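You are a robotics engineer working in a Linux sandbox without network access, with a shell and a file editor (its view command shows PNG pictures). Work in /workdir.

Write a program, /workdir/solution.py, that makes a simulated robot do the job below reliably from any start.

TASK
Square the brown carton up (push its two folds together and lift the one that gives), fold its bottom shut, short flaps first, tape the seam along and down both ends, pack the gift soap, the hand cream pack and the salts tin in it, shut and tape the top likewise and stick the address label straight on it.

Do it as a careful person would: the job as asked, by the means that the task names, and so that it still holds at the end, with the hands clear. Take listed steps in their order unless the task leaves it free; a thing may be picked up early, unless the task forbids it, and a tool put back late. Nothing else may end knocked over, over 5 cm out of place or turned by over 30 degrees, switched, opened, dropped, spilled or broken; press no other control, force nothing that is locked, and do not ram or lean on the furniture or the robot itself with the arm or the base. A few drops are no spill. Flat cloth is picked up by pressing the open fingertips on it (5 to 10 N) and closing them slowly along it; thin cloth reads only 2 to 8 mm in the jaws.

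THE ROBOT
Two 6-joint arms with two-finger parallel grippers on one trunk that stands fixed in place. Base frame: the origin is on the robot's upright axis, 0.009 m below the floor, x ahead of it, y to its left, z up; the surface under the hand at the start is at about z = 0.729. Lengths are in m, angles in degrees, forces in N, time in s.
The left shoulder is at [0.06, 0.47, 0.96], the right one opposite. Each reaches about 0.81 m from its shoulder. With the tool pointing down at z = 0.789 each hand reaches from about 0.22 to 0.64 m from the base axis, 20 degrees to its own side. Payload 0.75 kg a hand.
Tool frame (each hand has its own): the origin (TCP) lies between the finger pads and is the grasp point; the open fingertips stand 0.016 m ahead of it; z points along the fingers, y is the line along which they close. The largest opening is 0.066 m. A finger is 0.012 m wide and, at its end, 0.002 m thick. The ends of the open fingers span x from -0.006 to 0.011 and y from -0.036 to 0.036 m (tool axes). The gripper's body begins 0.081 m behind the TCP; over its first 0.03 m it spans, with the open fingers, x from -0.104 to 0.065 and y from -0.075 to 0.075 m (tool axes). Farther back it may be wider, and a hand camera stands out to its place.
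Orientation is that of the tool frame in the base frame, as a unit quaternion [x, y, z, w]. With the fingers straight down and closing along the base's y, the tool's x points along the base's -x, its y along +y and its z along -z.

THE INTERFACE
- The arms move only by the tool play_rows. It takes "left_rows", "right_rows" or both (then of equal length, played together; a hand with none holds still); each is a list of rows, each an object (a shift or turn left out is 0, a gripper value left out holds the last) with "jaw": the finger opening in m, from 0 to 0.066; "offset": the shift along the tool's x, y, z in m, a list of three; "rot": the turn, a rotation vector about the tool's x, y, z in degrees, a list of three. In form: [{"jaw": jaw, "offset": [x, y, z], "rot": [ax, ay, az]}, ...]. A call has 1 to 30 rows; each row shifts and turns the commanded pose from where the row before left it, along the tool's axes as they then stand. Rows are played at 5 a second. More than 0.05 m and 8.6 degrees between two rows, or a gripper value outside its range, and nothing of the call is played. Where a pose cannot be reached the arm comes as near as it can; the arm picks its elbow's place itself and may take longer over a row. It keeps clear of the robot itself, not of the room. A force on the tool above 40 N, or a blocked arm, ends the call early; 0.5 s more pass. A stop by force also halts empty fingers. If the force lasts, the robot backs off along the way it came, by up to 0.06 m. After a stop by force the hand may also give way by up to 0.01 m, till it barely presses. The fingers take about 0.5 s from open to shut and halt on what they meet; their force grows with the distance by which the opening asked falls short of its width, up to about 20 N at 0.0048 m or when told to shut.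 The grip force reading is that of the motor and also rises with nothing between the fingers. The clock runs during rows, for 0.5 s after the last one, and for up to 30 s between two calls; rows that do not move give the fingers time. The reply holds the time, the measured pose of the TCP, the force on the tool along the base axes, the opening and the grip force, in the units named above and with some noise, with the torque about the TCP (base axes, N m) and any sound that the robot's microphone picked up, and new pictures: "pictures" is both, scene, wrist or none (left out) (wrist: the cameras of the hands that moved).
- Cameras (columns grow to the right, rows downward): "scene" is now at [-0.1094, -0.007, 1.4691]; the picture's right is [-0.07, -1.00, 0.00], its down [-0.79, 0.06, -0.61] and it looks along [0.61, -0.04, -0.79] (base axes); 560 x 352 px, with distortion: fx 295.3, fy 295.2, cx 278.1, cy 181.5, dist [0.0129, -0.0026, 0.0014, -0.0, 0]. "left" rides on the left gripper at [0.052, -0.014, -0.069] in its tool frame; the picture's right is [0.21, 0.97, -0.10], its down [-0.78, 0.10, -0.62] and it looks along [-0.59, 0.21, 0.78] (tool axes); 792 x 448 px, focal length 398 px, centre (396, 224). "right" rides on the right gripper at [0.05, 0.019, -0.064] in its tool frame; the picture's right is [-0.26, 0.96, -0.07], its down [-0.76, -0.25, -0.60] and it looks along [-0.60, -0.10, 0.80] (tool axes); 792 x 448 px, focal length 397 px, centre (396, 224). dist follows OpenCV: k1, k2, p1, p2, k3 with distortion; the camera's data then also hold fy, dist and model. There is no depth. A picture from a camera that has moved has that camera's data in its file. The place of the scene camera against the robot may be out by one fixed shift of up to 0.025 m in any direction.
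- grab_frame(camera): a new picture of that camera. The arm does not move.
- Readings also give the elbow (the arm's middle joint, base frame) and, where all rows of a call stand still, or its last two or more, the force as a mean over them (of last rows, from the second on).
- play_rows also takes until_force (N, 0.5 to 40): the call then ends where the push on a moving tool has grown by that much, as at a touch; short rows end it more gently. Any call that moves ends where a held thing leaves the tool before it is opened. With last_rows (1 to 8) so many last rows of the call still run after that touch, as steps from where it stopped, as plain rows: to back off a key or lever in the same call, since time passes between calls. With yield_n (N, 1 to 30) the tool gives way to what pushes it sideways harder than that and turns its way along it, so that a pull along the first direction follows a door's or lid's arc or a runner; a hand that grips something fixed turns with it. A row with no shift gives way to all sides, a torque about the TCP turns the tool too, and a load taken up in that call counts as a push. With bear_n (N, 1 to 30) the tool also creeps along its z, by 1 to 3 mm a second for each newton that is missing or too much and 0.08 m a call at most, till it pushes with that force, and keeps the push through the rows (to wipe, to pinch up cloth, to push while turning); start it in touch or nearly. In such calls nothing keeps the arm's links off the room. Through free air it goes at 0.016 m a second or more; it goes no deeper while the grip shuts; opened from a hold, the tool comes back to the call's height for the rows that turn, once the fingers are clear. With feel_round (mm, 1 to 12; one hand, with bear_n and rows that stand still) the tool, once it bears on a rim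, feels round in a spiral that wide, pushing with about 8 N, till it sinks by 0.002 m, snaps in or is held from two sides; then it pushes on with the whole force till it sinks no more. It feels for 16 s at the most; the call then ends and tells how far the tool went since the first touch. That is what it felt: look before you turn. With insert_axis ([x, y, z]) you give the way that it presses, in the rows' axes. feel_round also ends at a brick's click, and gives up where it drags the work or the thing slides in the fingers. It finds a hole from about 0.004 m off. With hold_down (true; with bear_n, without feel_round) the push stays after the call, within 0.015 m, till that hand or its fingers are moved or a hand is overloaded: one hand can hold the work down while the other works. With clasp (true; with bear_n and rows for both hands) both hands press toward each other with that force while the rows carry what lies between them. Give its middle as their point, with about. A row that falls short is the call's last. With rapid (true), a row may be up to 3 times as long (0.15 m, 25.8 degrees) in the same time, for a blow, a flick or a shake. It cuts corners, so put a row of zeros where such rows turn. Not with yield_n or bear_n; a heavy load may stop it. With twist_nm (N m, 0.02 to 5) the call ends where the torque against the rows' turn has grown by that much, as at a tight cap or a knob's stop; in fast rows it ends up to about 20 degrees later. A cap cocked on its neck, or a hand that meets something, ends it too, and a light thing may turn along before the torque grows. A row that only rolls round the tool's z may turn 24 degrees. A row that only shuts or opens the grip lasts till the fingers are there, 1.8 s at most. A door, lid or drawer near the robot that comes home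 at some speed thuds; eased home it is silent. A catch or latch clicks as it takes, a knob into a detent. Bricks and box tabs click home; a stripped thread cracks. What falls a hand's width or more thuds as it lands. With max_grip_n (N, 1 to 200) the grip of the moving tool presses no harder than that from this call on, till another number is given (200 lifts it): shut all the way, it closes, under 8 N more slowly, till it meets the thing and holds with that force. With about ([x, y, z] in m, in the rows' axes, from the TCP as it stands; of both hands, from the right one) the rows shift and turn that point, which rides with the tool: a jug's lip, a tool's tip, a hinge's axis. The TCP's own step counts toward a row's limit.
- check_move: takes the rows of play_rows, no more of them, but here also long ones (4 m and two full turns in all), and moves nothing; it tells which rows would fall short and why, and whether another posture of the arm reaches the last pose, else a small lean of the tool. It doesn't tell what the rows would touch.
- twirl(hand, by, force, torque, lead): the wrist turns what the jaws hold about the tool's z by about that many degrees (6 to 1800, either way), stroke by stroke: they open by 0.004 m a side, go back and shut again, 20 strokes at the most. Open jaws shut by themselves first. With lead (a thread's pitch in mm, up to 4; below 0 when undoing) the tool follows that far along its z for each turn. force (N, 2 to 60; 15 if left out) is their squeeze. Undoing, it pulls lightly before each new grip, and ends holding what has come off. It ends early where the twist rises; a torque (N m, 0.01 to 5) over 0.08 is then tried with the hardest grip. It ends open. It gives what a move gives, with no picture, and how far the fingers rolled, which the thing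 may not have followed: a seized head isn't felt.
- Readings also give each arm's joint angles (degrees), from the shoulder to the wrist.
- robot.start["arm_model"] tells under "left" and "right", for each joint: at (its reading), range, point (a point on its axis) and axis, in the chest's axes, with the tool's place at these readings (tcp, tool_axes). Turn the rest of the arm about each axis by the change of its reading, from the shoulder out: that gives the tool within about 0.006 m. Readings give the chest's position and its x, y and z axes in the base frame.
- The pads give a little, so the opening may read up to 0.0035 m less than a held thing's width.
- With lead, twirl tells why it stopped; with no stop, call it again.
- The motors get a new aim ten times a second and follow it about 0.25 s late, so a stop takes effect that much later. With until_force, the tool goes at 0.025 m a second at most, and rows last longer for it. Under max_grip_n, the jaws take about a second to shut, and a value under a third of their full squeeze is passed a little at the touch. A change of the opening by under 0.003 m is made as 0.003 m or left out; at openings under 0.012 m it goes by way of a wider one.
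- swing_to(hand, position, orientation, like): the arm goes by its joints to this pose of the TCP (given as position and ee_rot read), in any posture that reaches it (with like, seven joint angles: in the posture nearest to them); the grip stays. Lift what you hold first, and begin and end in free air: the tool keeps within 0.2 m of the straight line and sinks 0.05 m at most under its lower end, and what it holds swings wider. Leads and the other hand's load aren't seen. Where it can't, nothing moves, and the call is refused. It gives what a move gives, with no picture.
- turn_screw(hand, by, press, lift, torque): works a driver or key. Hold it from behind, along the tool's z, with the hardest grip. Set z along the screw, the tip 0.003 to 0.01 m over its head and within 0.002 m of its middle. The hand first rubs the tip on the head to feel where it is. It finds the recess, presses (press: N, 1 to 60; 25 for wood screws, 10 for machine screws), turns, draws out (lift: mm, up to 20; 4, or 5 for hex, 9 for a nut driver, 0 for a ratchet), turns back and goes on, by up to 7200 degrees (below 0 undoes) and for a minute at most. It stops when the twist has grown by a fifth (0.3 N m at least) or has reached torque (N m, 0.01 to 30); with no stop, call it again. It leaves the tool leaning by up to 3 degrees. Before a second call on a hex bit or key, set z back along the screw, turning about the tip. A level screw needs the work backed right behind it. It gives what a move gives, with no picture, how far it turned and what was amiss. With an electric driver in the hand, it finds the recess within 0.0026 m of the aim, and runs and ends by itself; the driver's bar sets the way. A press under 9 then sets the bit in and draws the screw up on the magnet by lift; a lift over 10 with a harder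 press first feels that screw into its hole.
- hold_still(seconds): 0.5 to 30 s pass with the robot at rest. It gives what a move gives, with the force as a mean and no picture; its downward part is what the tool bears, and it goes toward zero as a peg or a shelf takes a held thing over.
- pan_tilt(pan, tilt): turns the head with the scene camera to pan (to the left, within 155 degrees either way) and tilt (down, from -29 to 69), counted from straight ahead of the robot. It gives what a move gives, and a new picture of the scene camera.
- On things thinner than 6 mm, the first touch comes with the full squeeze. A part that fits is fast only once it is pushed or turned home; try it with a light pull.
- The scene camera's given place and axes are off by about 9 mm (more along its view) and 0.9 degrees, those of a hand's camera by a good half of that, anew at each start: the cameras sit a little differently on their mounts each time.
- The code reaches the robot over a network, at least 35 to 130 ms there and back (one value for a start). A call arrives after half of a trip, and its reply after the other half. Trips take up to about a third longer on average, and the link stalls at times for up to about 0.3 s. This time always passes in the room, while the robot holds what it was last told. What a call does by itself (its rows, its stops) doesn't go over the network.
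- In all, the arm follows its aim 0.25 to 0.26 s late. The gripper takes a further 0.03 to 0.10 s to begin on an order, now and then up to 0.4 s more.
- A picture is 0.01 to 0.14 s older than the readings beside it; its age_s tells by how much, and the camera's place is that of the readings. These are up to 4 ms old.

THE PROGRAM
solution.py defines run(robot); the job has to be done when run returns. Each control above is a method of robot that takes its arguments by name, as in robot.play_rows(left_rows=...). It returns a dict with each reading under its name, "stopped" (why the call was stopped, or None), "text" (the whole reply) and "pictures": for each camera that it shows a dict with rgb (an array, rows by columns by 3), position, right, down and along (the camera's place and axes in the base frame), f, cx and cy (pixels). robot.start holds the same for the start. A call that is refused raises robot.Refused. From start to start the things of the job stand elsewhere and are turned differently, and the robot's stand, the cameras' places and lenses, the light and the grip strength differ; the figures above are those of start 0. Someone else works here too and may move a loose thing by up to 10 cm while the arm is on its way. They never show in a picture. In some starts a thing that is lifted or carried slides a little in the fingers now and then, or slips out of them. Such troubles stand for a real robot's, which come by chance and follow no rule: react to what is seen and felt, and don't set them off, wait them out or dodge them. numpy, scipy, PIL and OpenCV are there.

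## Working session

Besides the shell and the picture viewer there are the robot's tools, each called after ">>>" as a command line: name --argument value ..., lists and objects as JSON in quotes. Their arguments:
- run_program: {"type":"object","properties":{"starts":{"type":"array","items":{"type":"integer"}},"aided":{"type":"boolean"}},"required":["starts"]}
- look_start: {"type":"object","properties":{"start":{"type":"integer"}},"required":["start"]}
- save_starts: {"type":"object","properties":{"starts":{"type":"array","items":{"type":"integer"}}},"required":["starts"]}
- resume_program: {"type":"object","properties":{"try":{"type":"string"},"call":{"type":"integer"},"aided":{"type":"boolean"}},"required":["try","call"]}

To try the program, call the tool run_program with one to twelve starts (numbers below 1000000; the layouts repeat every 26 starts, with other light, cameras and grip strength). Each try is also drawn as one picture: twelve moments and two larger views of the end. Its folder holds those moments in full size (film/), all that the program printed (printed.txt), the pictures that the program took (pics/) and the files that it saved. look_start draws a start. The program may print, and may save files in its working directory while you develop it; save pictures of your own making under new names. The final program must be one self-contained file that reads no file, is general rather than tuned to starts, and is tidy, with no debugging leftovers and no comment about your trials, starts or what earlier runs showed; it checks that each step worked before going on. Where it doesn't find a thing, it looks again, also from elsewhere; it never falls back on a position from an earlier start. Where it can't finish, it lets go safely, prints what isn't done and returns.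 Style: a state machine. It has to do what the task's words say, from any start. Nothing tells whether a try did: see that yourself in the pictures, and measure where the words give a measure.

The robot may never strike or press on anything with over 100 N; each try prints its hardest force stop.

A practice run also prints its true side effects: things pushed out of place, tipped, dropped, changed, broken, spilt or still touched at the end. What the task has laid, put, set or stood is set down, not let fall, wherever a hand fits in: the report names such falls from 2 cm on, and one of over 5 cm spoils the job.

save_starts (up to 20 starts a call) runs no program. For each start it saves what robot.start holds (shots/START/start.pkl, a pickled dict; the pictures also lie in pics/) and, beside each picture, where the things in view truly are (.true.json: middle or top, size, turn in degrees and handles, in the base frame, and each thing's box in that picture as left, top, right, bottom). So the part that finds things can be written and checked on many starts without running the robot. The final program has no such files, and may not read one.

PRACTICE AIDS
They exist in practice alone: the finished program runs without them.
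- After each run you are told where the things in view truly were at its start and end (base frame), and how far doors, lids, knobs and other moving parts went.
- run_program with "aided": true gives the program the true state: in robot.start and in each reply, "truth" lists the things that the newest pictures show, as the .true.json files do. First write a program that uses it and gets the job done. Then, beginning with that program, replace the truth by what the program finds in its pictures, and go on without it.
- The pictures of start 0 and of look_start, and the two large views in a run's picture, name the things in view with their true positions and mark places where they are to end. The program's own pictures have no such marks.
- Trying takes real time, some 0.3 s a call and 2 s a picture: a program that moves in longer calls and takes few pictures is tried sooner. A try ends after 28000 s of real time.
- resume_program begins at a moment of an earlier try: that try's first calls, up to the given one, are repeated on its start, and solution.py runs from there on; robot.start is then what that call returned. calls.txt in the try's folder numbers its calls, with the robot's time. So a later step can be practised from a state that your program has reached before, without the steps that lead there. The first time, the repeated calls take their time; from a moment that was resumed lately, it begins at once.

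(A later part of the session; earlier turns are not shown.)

```bash
cd /workdir && wc src/*.py && ls runs | tail -12
```

```text
  108   322  2520 src/10_geometry.py
  268  1660 13069 src/20_arms.py
  216  1491 12510 src/30_eyes.py
  112   830  6050 src/35_fitting.py
   82   498  3700 src/40_things.py
  178  1427 10434 src/45_finding.py
  849  5118 47442 src/60_job.py
 1813 11346 95725 total
079_start50
080_start49
081_start15
081_start20
081_start53
081_start54
081_start55
081_start58
081_start59
081_start60
081_start62
081_start65
```

```bash
cd /workdir && sed -n 1,420p src/60_job.py
```

```text
# ---------------------------------------------------------------- the job

BEST_REACHED = vec(0.39, -0.02, 0)
PIVOT_POSTURE = vec(50, 0, 140, 0, -30, 0)
GOODS_GRIP = 8.0
SHORT_FLAP_YAW, TAPING_YAW = -60.0, -22.0
WALL_GRASP = pose((0, -SHORT / 2 - CARD / 2, 0.047), tool_axes(-EZ, EY))
GUN_GRASP, GUN_WAY_OUT = pose((-0.036, -0.018, -0.006), tool_axes(lean(EX, 40), -EY)), vec(0.033, 0, -0.058)
LABEL_PINCH, LABEL_PLACE = vec(-0.047, -0.02, 0), vec(0.01, -0.033, 0)
LEVEL_POSTURE = vec(0, 20, 130, -30, -75, 90)
GUN_WEIGHT, GUN_BESIDE, TAPE_END = 3.5, (0, -0.2, 0.06), 0.046
OUTER, INNER = 1, -1
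FOLDING_PATH = ((-0.002, 0.058, 2), (0.014, 0.056, 5), (0.028, 0.05, 5.5), (0.04, 0.038, 5), (0.046, 0.02, 4), (0.054, 0.002, 4))
# For each of the goods: where the hand lets it go in the carton, which way the fingers slant and how much.
BERTHS = {TIN: (-0.064, -0.036, -129, 35), SOAP: (0.049, -0.016, -61, 25), CREAM: (-0.012, -0.016, -61, 25)}
STEPS = ("squaring the carton up", "shutting and taping its bottom", "packing the goods", "shutting and taping the top",
         "sticking the label on", "putting the tape gun back")
AFTER_TROUBLE = {"tape": "take_gun", "return_gun": "check_tape", "take_good": "check_goods", "put_good": "check_goods", "lay_label": "press_label",
                 **dict.fromkeys(("square_up", "stand_up", "fold_short_flaps", "fold_long_flaps", "hold_shut", "turn_over"), "review")}


def rest_pose(hand):
    return pose((0.3, 0.55 * SIDE[hand], 1.05), tool_axes(-EZ, EY))


def fingertip(hand, which):
    """The tip of an open hand's finger that is farther from (OUTER) or nearer to (INNER) the other hand."""
    return TIP + which * SIDE[hand] * OPEN / 2 * EY


def facing(hand, inward, slant):
    return tool_axes(lean(inward, slant), -SIDE[hand] * inward)


def at_flap(hand, hinge, inward, up, along=0.0, slant=28.0):
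    """The inner fingertip at a place in the frame of a flap's hinge, with the hand leaning away from the carton."""
    T = hinge @ placed(vec(inward, along, up), facing(hand, EX, slant), fingertip(hand, INNER))
    return within_reach(hand, T, fingertip(hand, INNER))


def on_top(top, x, y, z, way, slant):
    """Both fingertips over a place on the carton's top, the fingers slanting the given way."""
    return top @ placed(vec(x, y, z), tool_axes(lean(level(way), slant), level(way + 90)), TIP + 0.006 * EX)


class Job:
    """The state machine: each state is a method that does one step, checks it and names the next state."""

    def __init__(self, robot):
        self.arms = Arms(robot)
        self.eyes = Eyes(self.arms)
        self.table = 0.725
        self.carton = self.tray = self.board = self.gun = self.gun_home = self.label_way = None
        self.gun_in_hand, self.roller_miss = inverse(GUN_GRASP), np.zeros(3)
        self.maybe = []  # how else the carton may stand, while it is being moved
        self.goods, self.packed, self.taken_from = {}, [], None
        self.visits, self.troubles, self.steps_done = collections.Counter(), 0, 0
        self.state = "calibrate"

    def work(self):
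        while self.state and self.troubles < 16 and self.visits[self.state] < 16:
            enter(self)  #D
            self.visits[self.state] += 1
            try:
                self.state = getattr(self, self.state)()
            except Trouble as trouble:
                print(f"{self.state}: {trouble}")
                DEV.trouble()  #D
                self.troubles += 1
                self.state = self.recover()
        if self.state:
            self.give_up()

    # ------------------------------------------------------------ trouble

    def recover(self):
        """Takes the hands off the work, except one that keeps the flaps down, and names the state to go on with."""
        arms, state = self.arms, self.state
        gun, good = arms["right"].holds(0.015), arms["left"].holds(0.022)
        for hand, keep in (("right", gun or state == "bring_label"), ("left", good))[:1 if state in ("take_gun", "tape") else 2]:
            with contextlib.suppress(Trouble):
                if not keep:
                    arms.grip(hand, min(OPEN, arms[hand].opening + 0.015), rows=2, max_grip_n=200)
                T = arms[hand].aim
                rise = max(0.05, self.table + (0.36 if keep and gun else 0.23) - T[2, 3])
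                arms.move({hand: [within_reach(hand, shifted(T, up * EZ)) for up in np.linspace(0.02, rise, 5)]}, speed=0.08, push={hand: NO_PUSH})
            with contextlib.suppress(Trouble):
                arms.swing(hand, shifted(arms[hand].aim, 0.01 * EZ), arms[hand].aim_joints)
        return "return_gun" if gun else "put_good" if good else AFTER_TROUBLE.get(state, state)

    def review(self):
        """Sees how the carton has come to rest."""
        self.stand_back()
        carton = self.see_carton("left", "right")
        if not carton.upright:
            return "stand_up" if carton.angle > 78 else "square_up" if carton.angle > 12 else "make_room"
        if carton.flaps[LOWER, LEFT] > 45 and self.next_good():
            return "take_good"
        carton = self.see_carton("left", "right", flaps=(LEFT, RIGHT, FAR, NEAR))
        if carton.shut:
            carton.flaps[UPPER] = 90
            return "check_tape"
        return "fold_long_flaps" if carton.flaps[UPPER, [FAR, NEAR]].min() > 68 else "fold_short_flaps"

    def give_up(self):
        with contextlib.suppress(Trouble):
            if self.arms["right"].holds(0.015):
                self.return_gun()
            if self.arms["left"].holds(0.022):
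                self.arms.glide({"left": within_reach("left", shifted(self.taken_from, 0.09 * EZ))})
                self.arms.move({"left": self.taken_from}, speed=0.04)
        self.state = None
        self.recover()
        print("Not done:", ", ".join(STEPS[self.steps_done:]))

    # ------------------------------------------------------------ looking

    def look(self, *cameras):
        return [self.eyes.look(camera) for camera in cameras]

    def look_down(self, spots):
        """Brings the hands' cameras over places on the table, from another side after each trouble."""
        self.arms.glide({hand: self.watching(hand, vec(*spot[:2], self.table), 0.0, (0.06, 0.13, 0.0)[self.troubles % 3], 0.4)
                         for hand, spot in spots.items()}, jaws=dict.fromkeys(spots, OPEN))

    def see_carton(self, *hands, flaps=()):
        views = self.look(*hands, "scene")
        best = lambda places: max((find_carton(views, like, places(like.place)) for like in [self.carton] + self.maybe), key=lambda fit: fit[1])
        carton, support = best(lambda place: [place])
        if support < 0.58:
            carton, support = best(lambda place: around(place, 0.11, (-12, 0, 12)))
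        if support < 0.45:
            raise Trouble("the carton is not as it should be")
        for side in flaps:
            carton.flaps[UPPER, side] = find_fold(views, carton, side)
        self.carton, self.maybe = carton, []
        DEV.carton(support)  #D
        return carton

    def confirm_carton(self):
        """A last look before the hands touch it."""
        before = self.carton
        if np.linalg.norm(self.see_carton("left", "right").middle - before.middle) > 0.008:
            raise Trouble("the carton has been moved")
        self.carton = before

    def see_good(self, views, name):
        """Seeks one of the goods beside the carton: on its usual face, else on the others."""
        good, best = None, 0.0
        for k, size in enumerate(usual_sizes(name)):
            if best < 0.7:
                found, support = find_good(views, name, size, vec(0.45, 0.36, self.table + 0.004), (0.54, 0.64), k > 0)
                if support > best + 0.05:
                    good, best = found, support
        if best < 0.35:
            raise Trouble(f"the {name} is not to be seen")
        self.goods[name] = good
        DEV.found(name, good.place, best, good.size)  #D

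    def see_gun(self):
        views = self.look("right", "scene")
        place, _, support = locate(views, gun_shape, [] if self.gun is None else [self.gun], (0.006, 0.006, 0.001, 2))
        if support < 0.7:
            place, _, support = max((place, _, support), find_gun(views, self.table), key=lambda fit: fit[2])
        if support < 0.55:
            raise Trouble("the tape gun is not to be seen")
        self.gun = place
        DEV.found("red tape gun", place, support)  #D

    def see_held_gun(self):
        views = self.look("right", "scene")
        for view in views:
            view.hidden[:] = 0
        held, support = find_held_gun(views, self.arms["right"].pose, self.gun_in_hand)
        DEV.keep["held"] = held, support  #D
        return held if support > 0.4 else self.gun_in_hand

    def see_board(self):
        views, spread = self.look("right", "scene"), (0.012, 0.012, 0.001, 3)
        place, _, support = locate(views, board_shape, [self.board.place], spread)
        if support < 0.65:
            place, _, support = locate(views, board_shape, around(self.board.place, 0.11, (-10, 0, 10), 0.035), spread)
        if support < 0.45:
            raise Trouble("the tape board is not to be seen")
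        self.board.place = place
        DEV.found("tape board", place, support)  #D

    # ------------------------------------------------------------ moves that several states use

    def watching(self, hand, target, origin=0.25, distance=0.35, height=0.38):
        """A pose beside and above a point, from which the hand's camera sees it beyond the gap between the fingers."""
        toward = unit((target - vec(origin, 0.47 * SIDE[hand], 0)) * (1, 1, 0))
        camera = self.eyes.on_tool[hand][:3, 3]
        for farther, roll in itertools.product((0, 0.05, 0.1, -0.05, -0.1), sorted(range(-90, 91, 15), key=abs)):
            p = vec(*(target - (distance + farther) * toward)[:2], self.table + height)
            axes = tool_axes(target - p, np.cross(EZ, toward)) @ tool_axes(TIP - 0.028 * EX - camera, EY).T
            T = placed(p, turn(target - p, roll) @ axes, camera)
            if postures(hand, T, 25):
                return T
        return rest_pose(hand)

    def stand_back(self, *hands):
        hands = hands or SIDE
        self.arms.glide({hand: self.watching(hand, self.carton.middle) for hand in hands}, pace=6.0, jaws=dict.fromkeys(hands, OPEN))

    def work_place(self, best=BEST_REACHED, elbow_room=0.233):
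        """Where the standing carton, and the hands beside it, have room between the tray and the tape board."""
        outline = np.mgrid[-1:1:9j, -1:1:9j, 0:0:1j].reshape(3, -1).T * (LONG / 2, SHORT / 2, 0)
        outline = np.vstack([outline @ turn(EZ, -yaw) for yaw in (SHORT_FLAP_YAW, TAPING_YAW)])
        across = level(TAPING_YAW + 90)

        def merit(p):
            room = min(self.board.gap(p + outline) - 0.005, self.tray.gap(p + outline) - 0.005, self.tray.gap(p + 0.17 * across) - 0.01,
                       np.linalg.norm((p - 0.185 * across - apply(self.gun, ROLL))[:2]) - ROLL_RADIUS - 0.02,
                       *[good.gap(p + elbow_room * across) - 0.025 for name, good in self.goods.items() if name not in self.packed])
            return min(room, 0.02) - 0.2 * np.linalg.norm(p - best)

        return max((best + vec(x, y, 0) for x in np.linspace(-0.02, 0.02, 5) for y in np.linspace(-0.03, 0.08, 23)), key=merit)

    def calibrate(self):
        for hand in SIDE:
            self.arms.swing(hand, rest_pose(hand))
        self.arms.call("pan_tilt", pan=0, tilt=50)
        scene, views = self.eyes.look("scene"), []
        for hand in SIDE:
            for q in SURVEY_POSTURES + vec(3, 0, 0, 0, 0, 8) * (self.visits["calibrate"] - 1):
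                self.arms.swing(hand, forward(hand, q), like=q)
                self.arms.wait(0.5)
                views.append(self.eyes.look(hand))
            self.arms.swing(hand, rest_pose(hand))
        points = self.eyes.calibrate(views, scene, self.table)
        self.table = np.median(points[np.argsort(np.linalg.norm(points - (0.43, 0, self.table), axis=1))[:400], 2]) - 0.011
        carton = find_flat_carton([scene] + views[::3], self.table)[0]
        carton, support = find_carton(views, carton, [carton.place])
        if support < 0.5:
            raise Trouble("the flat carton is not to be seen")
        DEV.log("table", fmt(self.table - carton.middle[2] + 0.0065, 1, 1e3), "%.2f" % support)  #D
        self.carton, self.table = carton, carton.middle[2] - 0.0065
        DEV.gauge()  #D
        return "survey"

    def survey(self):
        """Finds the goods, their tray, the tape gun and its board."""
        self.look_down({"left": (0.42, 0.38), "right": (0.43, -0.34)})
        views = self.look("left", "scene")
        for name in BERTHS:
            self.see_good(views, name)
        place, size, support = find_tray(views, vec(*np.median([good.middle for good in self.goods.values()], 0)[:2], self.table + 0.006))
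        if support < 0.6:
            raise Trouble("the tray is not to be seen")
        self.tray = Block(place, (*(size + 0.007), TRAY_SIZE[2]))
        DEV.found("order tray", place, support)  #D
        self.see_gun()
        self.board = Block(self.gun @ inverse(GUN_ON_BOARD), BOARD_SIZE)
        self.see_board()
        return "make_room"

    # ------------------------------------------------------------ squaring the carton up

    def make_room(self):
        """Slides the flat carton till it lies straight and near, and a finger fits beside each fold."""
        arms = self.arms
        self.stand_back()
        carton = self.see_carton("left", "right")
        yaw = heading(carton.place[:, 0])
        straight = turn(EZ, np.clip(yaw, 88, 91) - yaw)
        along, half = straight @ carton.place[:3, 0], straight @ (carton.corners()[0] - carton.middle)
        edge = np.outer(np.linspace(-1, 1, 11), (TALL / 2 + FLAP) * np.cross(along, EZ))

        def merit(middle):
            left, right = middle + half, middle - half
            room = min(self.tray.gap(left) - 0.02, self.tray.gap(left + edge), self.board.gap(right) - 0.008, self.board.gap(right + edge) + 0.005,
                       np.linalg.norm((right - 0.015 * along - apply(self.gun, ROLL))[:2]) - ROLL_RADIUS - 0.03,
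                       *[good.gap(left + 0.02 * along) - 0.028 for good in self.goods.values()])
            return min(room, 0.009) - 0.08 * np.linalg.norm(middle - carton.middle) - 0.4 * max(0.0, abs(middle[0] - 0.43) - 0.01)

        goal = max((carton.middle + vec(x, y, 0) for x in np.linspace(-0.1, 0.1, 21) for y in np.linspace(-0.06, 0.06, 25)), key=merit)
        DEV.log("shift", fmt(goal - carton.middle, 0, 1e3), "%.0f" % yaw)  #D
        if merit(goal) < merit(carton.middle) + 0.004 and 85 < yaw < 96 or self.visits["make_room"] > 3:
            return "square_up"
        tips = {hand: vec(*carton.middle[:2], self.table + 0.011) + SIDE[hand] * 0.115 * level(yaw) for hand in SIDE}
        down = {hand: placed(tips[hand], facing(hand, -SIDE[hand] * level(yaw), 8), TIP) for hand in SIDE}
        slid = {hand: placed(goal, straight, carton.middle) @ down[hand] for hand in SIDE}
        arms.glide({hand: within_reach(hand, shifted(down[hand], 0.08 * EZ)) for hand in SIDE}, jaws=dict.fromkeys(SIDE, 0.0))
        arms.move({hand: within_reach(hand, down[hand], reach=0.59) for hand in SIDE}, speed=0.06)
        arms.press(dict.fromkeys(SIDE, -4 * EZ))
        arms.move(slid, speed=0.02, turning=8, point=TIP, push={hand: 1.5 * unit((slid[hand] - down[hand])[:3, 3] + 1e-6) - 4 * EZ for hand in SIDE})
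        DEV.st("slid"); DEV.state("")  #D
        arms.press(dict.fromkeys(SIDE, -3 * EZ))
        arms.move({hand: within_reach(hand, shifted(slid[hand], 0.08 * EZ)) for hand in SIDE}, push=dict.fromkeys(SIDE, NO_PUSH))
        carton.place = placed(goal, straight, carton.middle) @ carton.place
        return "make_room"

    def square_up(self):
        """Pushes the two folds together, lifts the right one and bends the creases past square so that they stay."""
        arms = self.arms
        self.stand_back()
        carton = self.see_carton("left", "right")
        corner, along, start = carton.corners()[0], level(heading(carton.place[:, 0])), max(2.0, carton.angle)
        travel, effort = np.clip(corner[1] - LONG / 2 + 0.2, 0.07, 0.14), min(1.4, 0.8 + 0.2 * self.visits["square_up"])
        slide = lambda angle: travel * (max(0.0, cos(angle)) - cos(start)) * along
        left_fold = lambda angle: vec(*corner[:2], self.table) + slide(angle)

        def left(angle, out=0.0, up=0.0025):
            roll, slant = np.interp(angle, (8, 17), (0, 90)), np.interp(angle, (40, 90), (0, 43))
            axes = turn(np.cross(EZ, along), slant) @ turn(EZ, roll) @ facing("left", -along, np.interp(angle, (17, 40), (16, 2)))
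            p = left_fold(angle) + out * along + (up + 0.035 * sin(slant) ** 2) * EZ
            return placed(p, axes, fingertip("left", OUTER) + 0.013 * EX)

        def right(angle, out=0.0, up=0.004):
            slant = np.interp(angle, (60, 95, 100), (14, 0, -8))
            p = left_fold(angle) - (LONG + SHORT * cos(angle) + out) * along + (SHORT * sin(angle) + up + OPEN * max(0.0, sin(-slant))) * EZ
            return within_reach("right", placed(p, facing("right", along, slant), fingertip("right", OUTER)), fingertip("right", OUTER), 0.59)

        def span():
            return math.dist(*[apply(arms[hand].pose, fingertip(hand, OUTER)) for hand in SIDE])

        def bend(angle, force, **options):
            self.maybe = [carton.sheared(rest, corner + slide(angle)) for rest in (2, 12, 25, 40, 60, 85)]
            arms.move({"left": left(angle), "right": right(angle)}, push={hand: -SIDE[hand] * force * along for hand in SIDE},
                      point=fingertip("left", OUTER), **options)
            DEV.st("a%d" % angle); DEV.lines[-1] += " span %.0f" % (1e3 * span())  #D

        arms.glide({"left": left(start, 0.006, 0.08), "right": right(start, 0.006, 0.09)})
        arms.move({"left": left(start, 0.006, 0.035), "right": right(start, 0.006, 0.035)})
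        self.confirm_carton()
        arms.move({"left": left(start, 0.006), "right": right(start, 0.006)}, speed=0.05)
        arms.settle("left", "right", tolerance=0.001)
        arms.move({"left": left(start), "right": right(start)}, speed=0.01)
        bend(start, 8 if start < 30 else 3, least=8)
        for angle, force in ((8, 16), (17, 15), (26, 13), (36, 10), (46, 7.5), (60, 5), (75, 3), (95, 2), (100, 1.5)):
            if angle > start:
                bend(angle, force * effort, speed=0.04, least=10 if angle < 10 else 1)
                if abs(span() - np.linalg.norm(LONG * EX + SHORT * level(angle)) - 0.008) > 0.018:
                    bend(start, 8, speed=0.04)
                    raise Trouble("the carton does not open between the fingers")
        arms.press({"left": NO_PUSH, "right": along - 6 * EZ})
        arms.move({"left": [left(100, 0.02, 0.06), left(70, 0.16, 0.2)]})
        DEV.st("alone")  #D
        arms.move({"right": [right(angle) for angle in (108, 117, 126, 135)]}, speed=0.04)
        DEV.st("over"); DEV.state("", ["right"])  #D
        arms.wait(12)
        arms.move({"right": [right(120, 0, 0.01), right(105, 0, 0.025), right(95, 0, 0.1)]}, speed=0.05, push={"right": NO_PUSH})
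        self.carton = carton.sheared(92, corner + slide(92) - 0.012 * along)
        return "review"

    def stand_up(self):
        """Pinches the upper wall and stands the open tube on its end."""
        arms, carton, self.steps_done = self.arms, self.carton, 1
        roof = pose(carton.corners()[1:3].mean(0), carton.place[:3, :3])

        def at(tilt, back):
            return roof @ pose((0, CARD / 2, -0.047 - back), turn(EX, tilt) @ tool_axes(EZ, -EY))

        arms.glide({"right": shifted(at(30, 0.11), 0.08 * EZ)}, jaws={"right": 0.05})
        arms.move({"right": [at(30, 0.11), at(27, 0.06), at(19, 0.025), at(8, -0.002)]}, speed=0.06)
        arms.play({"right": [at(0, 0)] * 5}, jaws={"right": 0.0})
        DEV.st("pinch"); DEV.state("", ["right"])  #D
        if not arms["right"].holds(0.0005):
            raise Trouble("the fingers have missed the wall")
        lying = at(0, 0) @ inverse(WALL_GRASP)
        standing = pose(self.work_place() + (self.table + FLAP + TALL / 2 + 0.001) * EZ, turn(EZ, SHORT_FLAP_YAW))
        self.maybe = [Carton(standing, 92)]
        way = [shifted(between(lying, standing, t), (0.05 - 0.03 * t + 0.05 * sin(180 * t)) * EZ) for t in np.linspace(0, 1, 9)]
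        arms.move({"right": [within_reach("right", K @ WALL_GRASP, reach=0.59) for K in way]}, speed=0.08, turning=30, push={"right": EZ})
        arms.move({"right": standing @ WALL_GRASP}, speed=0.03, push={"right": NO_PUSH})
        self.carton = self.maybe.pop()
        self.leave_wall()
        return "fold_short_flaps"

    def leave_wall(self):
        self.arms.grip("right", 0.04, rows=2)
        self.arms.move({"right": within_reach("right", shifted(self.arms["right"].aim, 0.13 * EZ))}, speed=0.08, jaws={"right": OPEN})

    def set_carton(self, yaw):
        """Looks at the open carton, and moves it by its right wall if it stands awry."""
        arms = self.arms
        for _ in range(3):
            self.stand_back()
            carton = self.see_carton("left", "right")
            goal = pose(self.work_place() + carton.middle[2] * EZ, turn(EZ, yaw))
            if np.linalg.norm(goal[:3, 3] - carton.middle) < 0.02 and abs(wrap(heading(carton.place[:, 0]) - yaw)) < 6:
                return carton
            grasp = shifted(carton.place @ WALL_GRASP, SHORT / 2 * cos(carton.angle) * carton.place[:3, 0])
            arms.glide({"right": within_reach("right", shifted(grasp, 0.13 * EZ))})
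            arms.move({"right": grasp}, speed=0.07)
            arms.grip("right", 0.0, rows=2)
            end, self.maybe = goal @ inverse(carton.place) @ grasp, [Carton(goal, carton.angle, carton.flaps)]
            arms.move({"right": [shifted(grasp, 0.004 * EZ), shifted(end, 0.004 * EZ), end]}, speed=0.05, turning=20)
            self.carton, self.maybe = self.maybe[0], [carton]
            self.leave_wall()
        raise Trouble("the carton does not stay where it is put")

    # ------------------------------------------------------------ folding an end shut

    def fold(self, hand, hinge, along):
        """Pushes a flap over while the other hand backs the carton up."""
        other, inward = OTHER[hand], hinge[:3, 0]
        for r, up, force in FOLDING_PATH:
            ahead, down = force * unit((up, r))
            self.arms.move({hand: at_flap(hand, hinge, r, up, along), other: self.arms[other].aim}, speed=0.03,
                           push={hand: ahead * inward - down * EZ, other: self.arms[other].push[2] * EZ - ahead * inward})
        DEV.st("folded"); DEV.state("")  #D

    def fold_short_flaps(self):
        """Folds both short flaps in, and on past level for a while, so that they spring back to about level."""
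        arms = self.arms
        carton = self.set_carton(SHORT_FLAP_YAW)
        near, far = carton.hinge(NEAR), carton.hinge(FAR)
        left, right = lambda *place: at_flap("left", near, *place), lambda *place: at_flap("right", far, *place)
        arms.glide({"left": left(-0.025, 0.1), "right": right(-0.025, 0.1)})
        self.confirm_carton()
        arms.move({"left": left(-0.015, 0.058), "right": [right(-0.02, 0.05), right(-0.014, -0.012), right(-0.006, -0.012)]}, speed=0.06)
        self.fold("left", near, 0.0)
        arms.move({"right": [right(-0.02, -0.005), right(-0.015, 0.058)]}, speed=0.08)
        self.fold("right", far, 0.0)
        deep = (0.05, -0.02), (0.045, -0.035), (0.04, -0.046), (0.033, -0.055)
        arms.move({"left": [left(*place) for place in deep[:2 if self.packed else 4]],
                   "right": [right(*place) for place in deep[:3 if self.packed else 4]]}, speed=0.04)
        DEV.st("over")  #D
```

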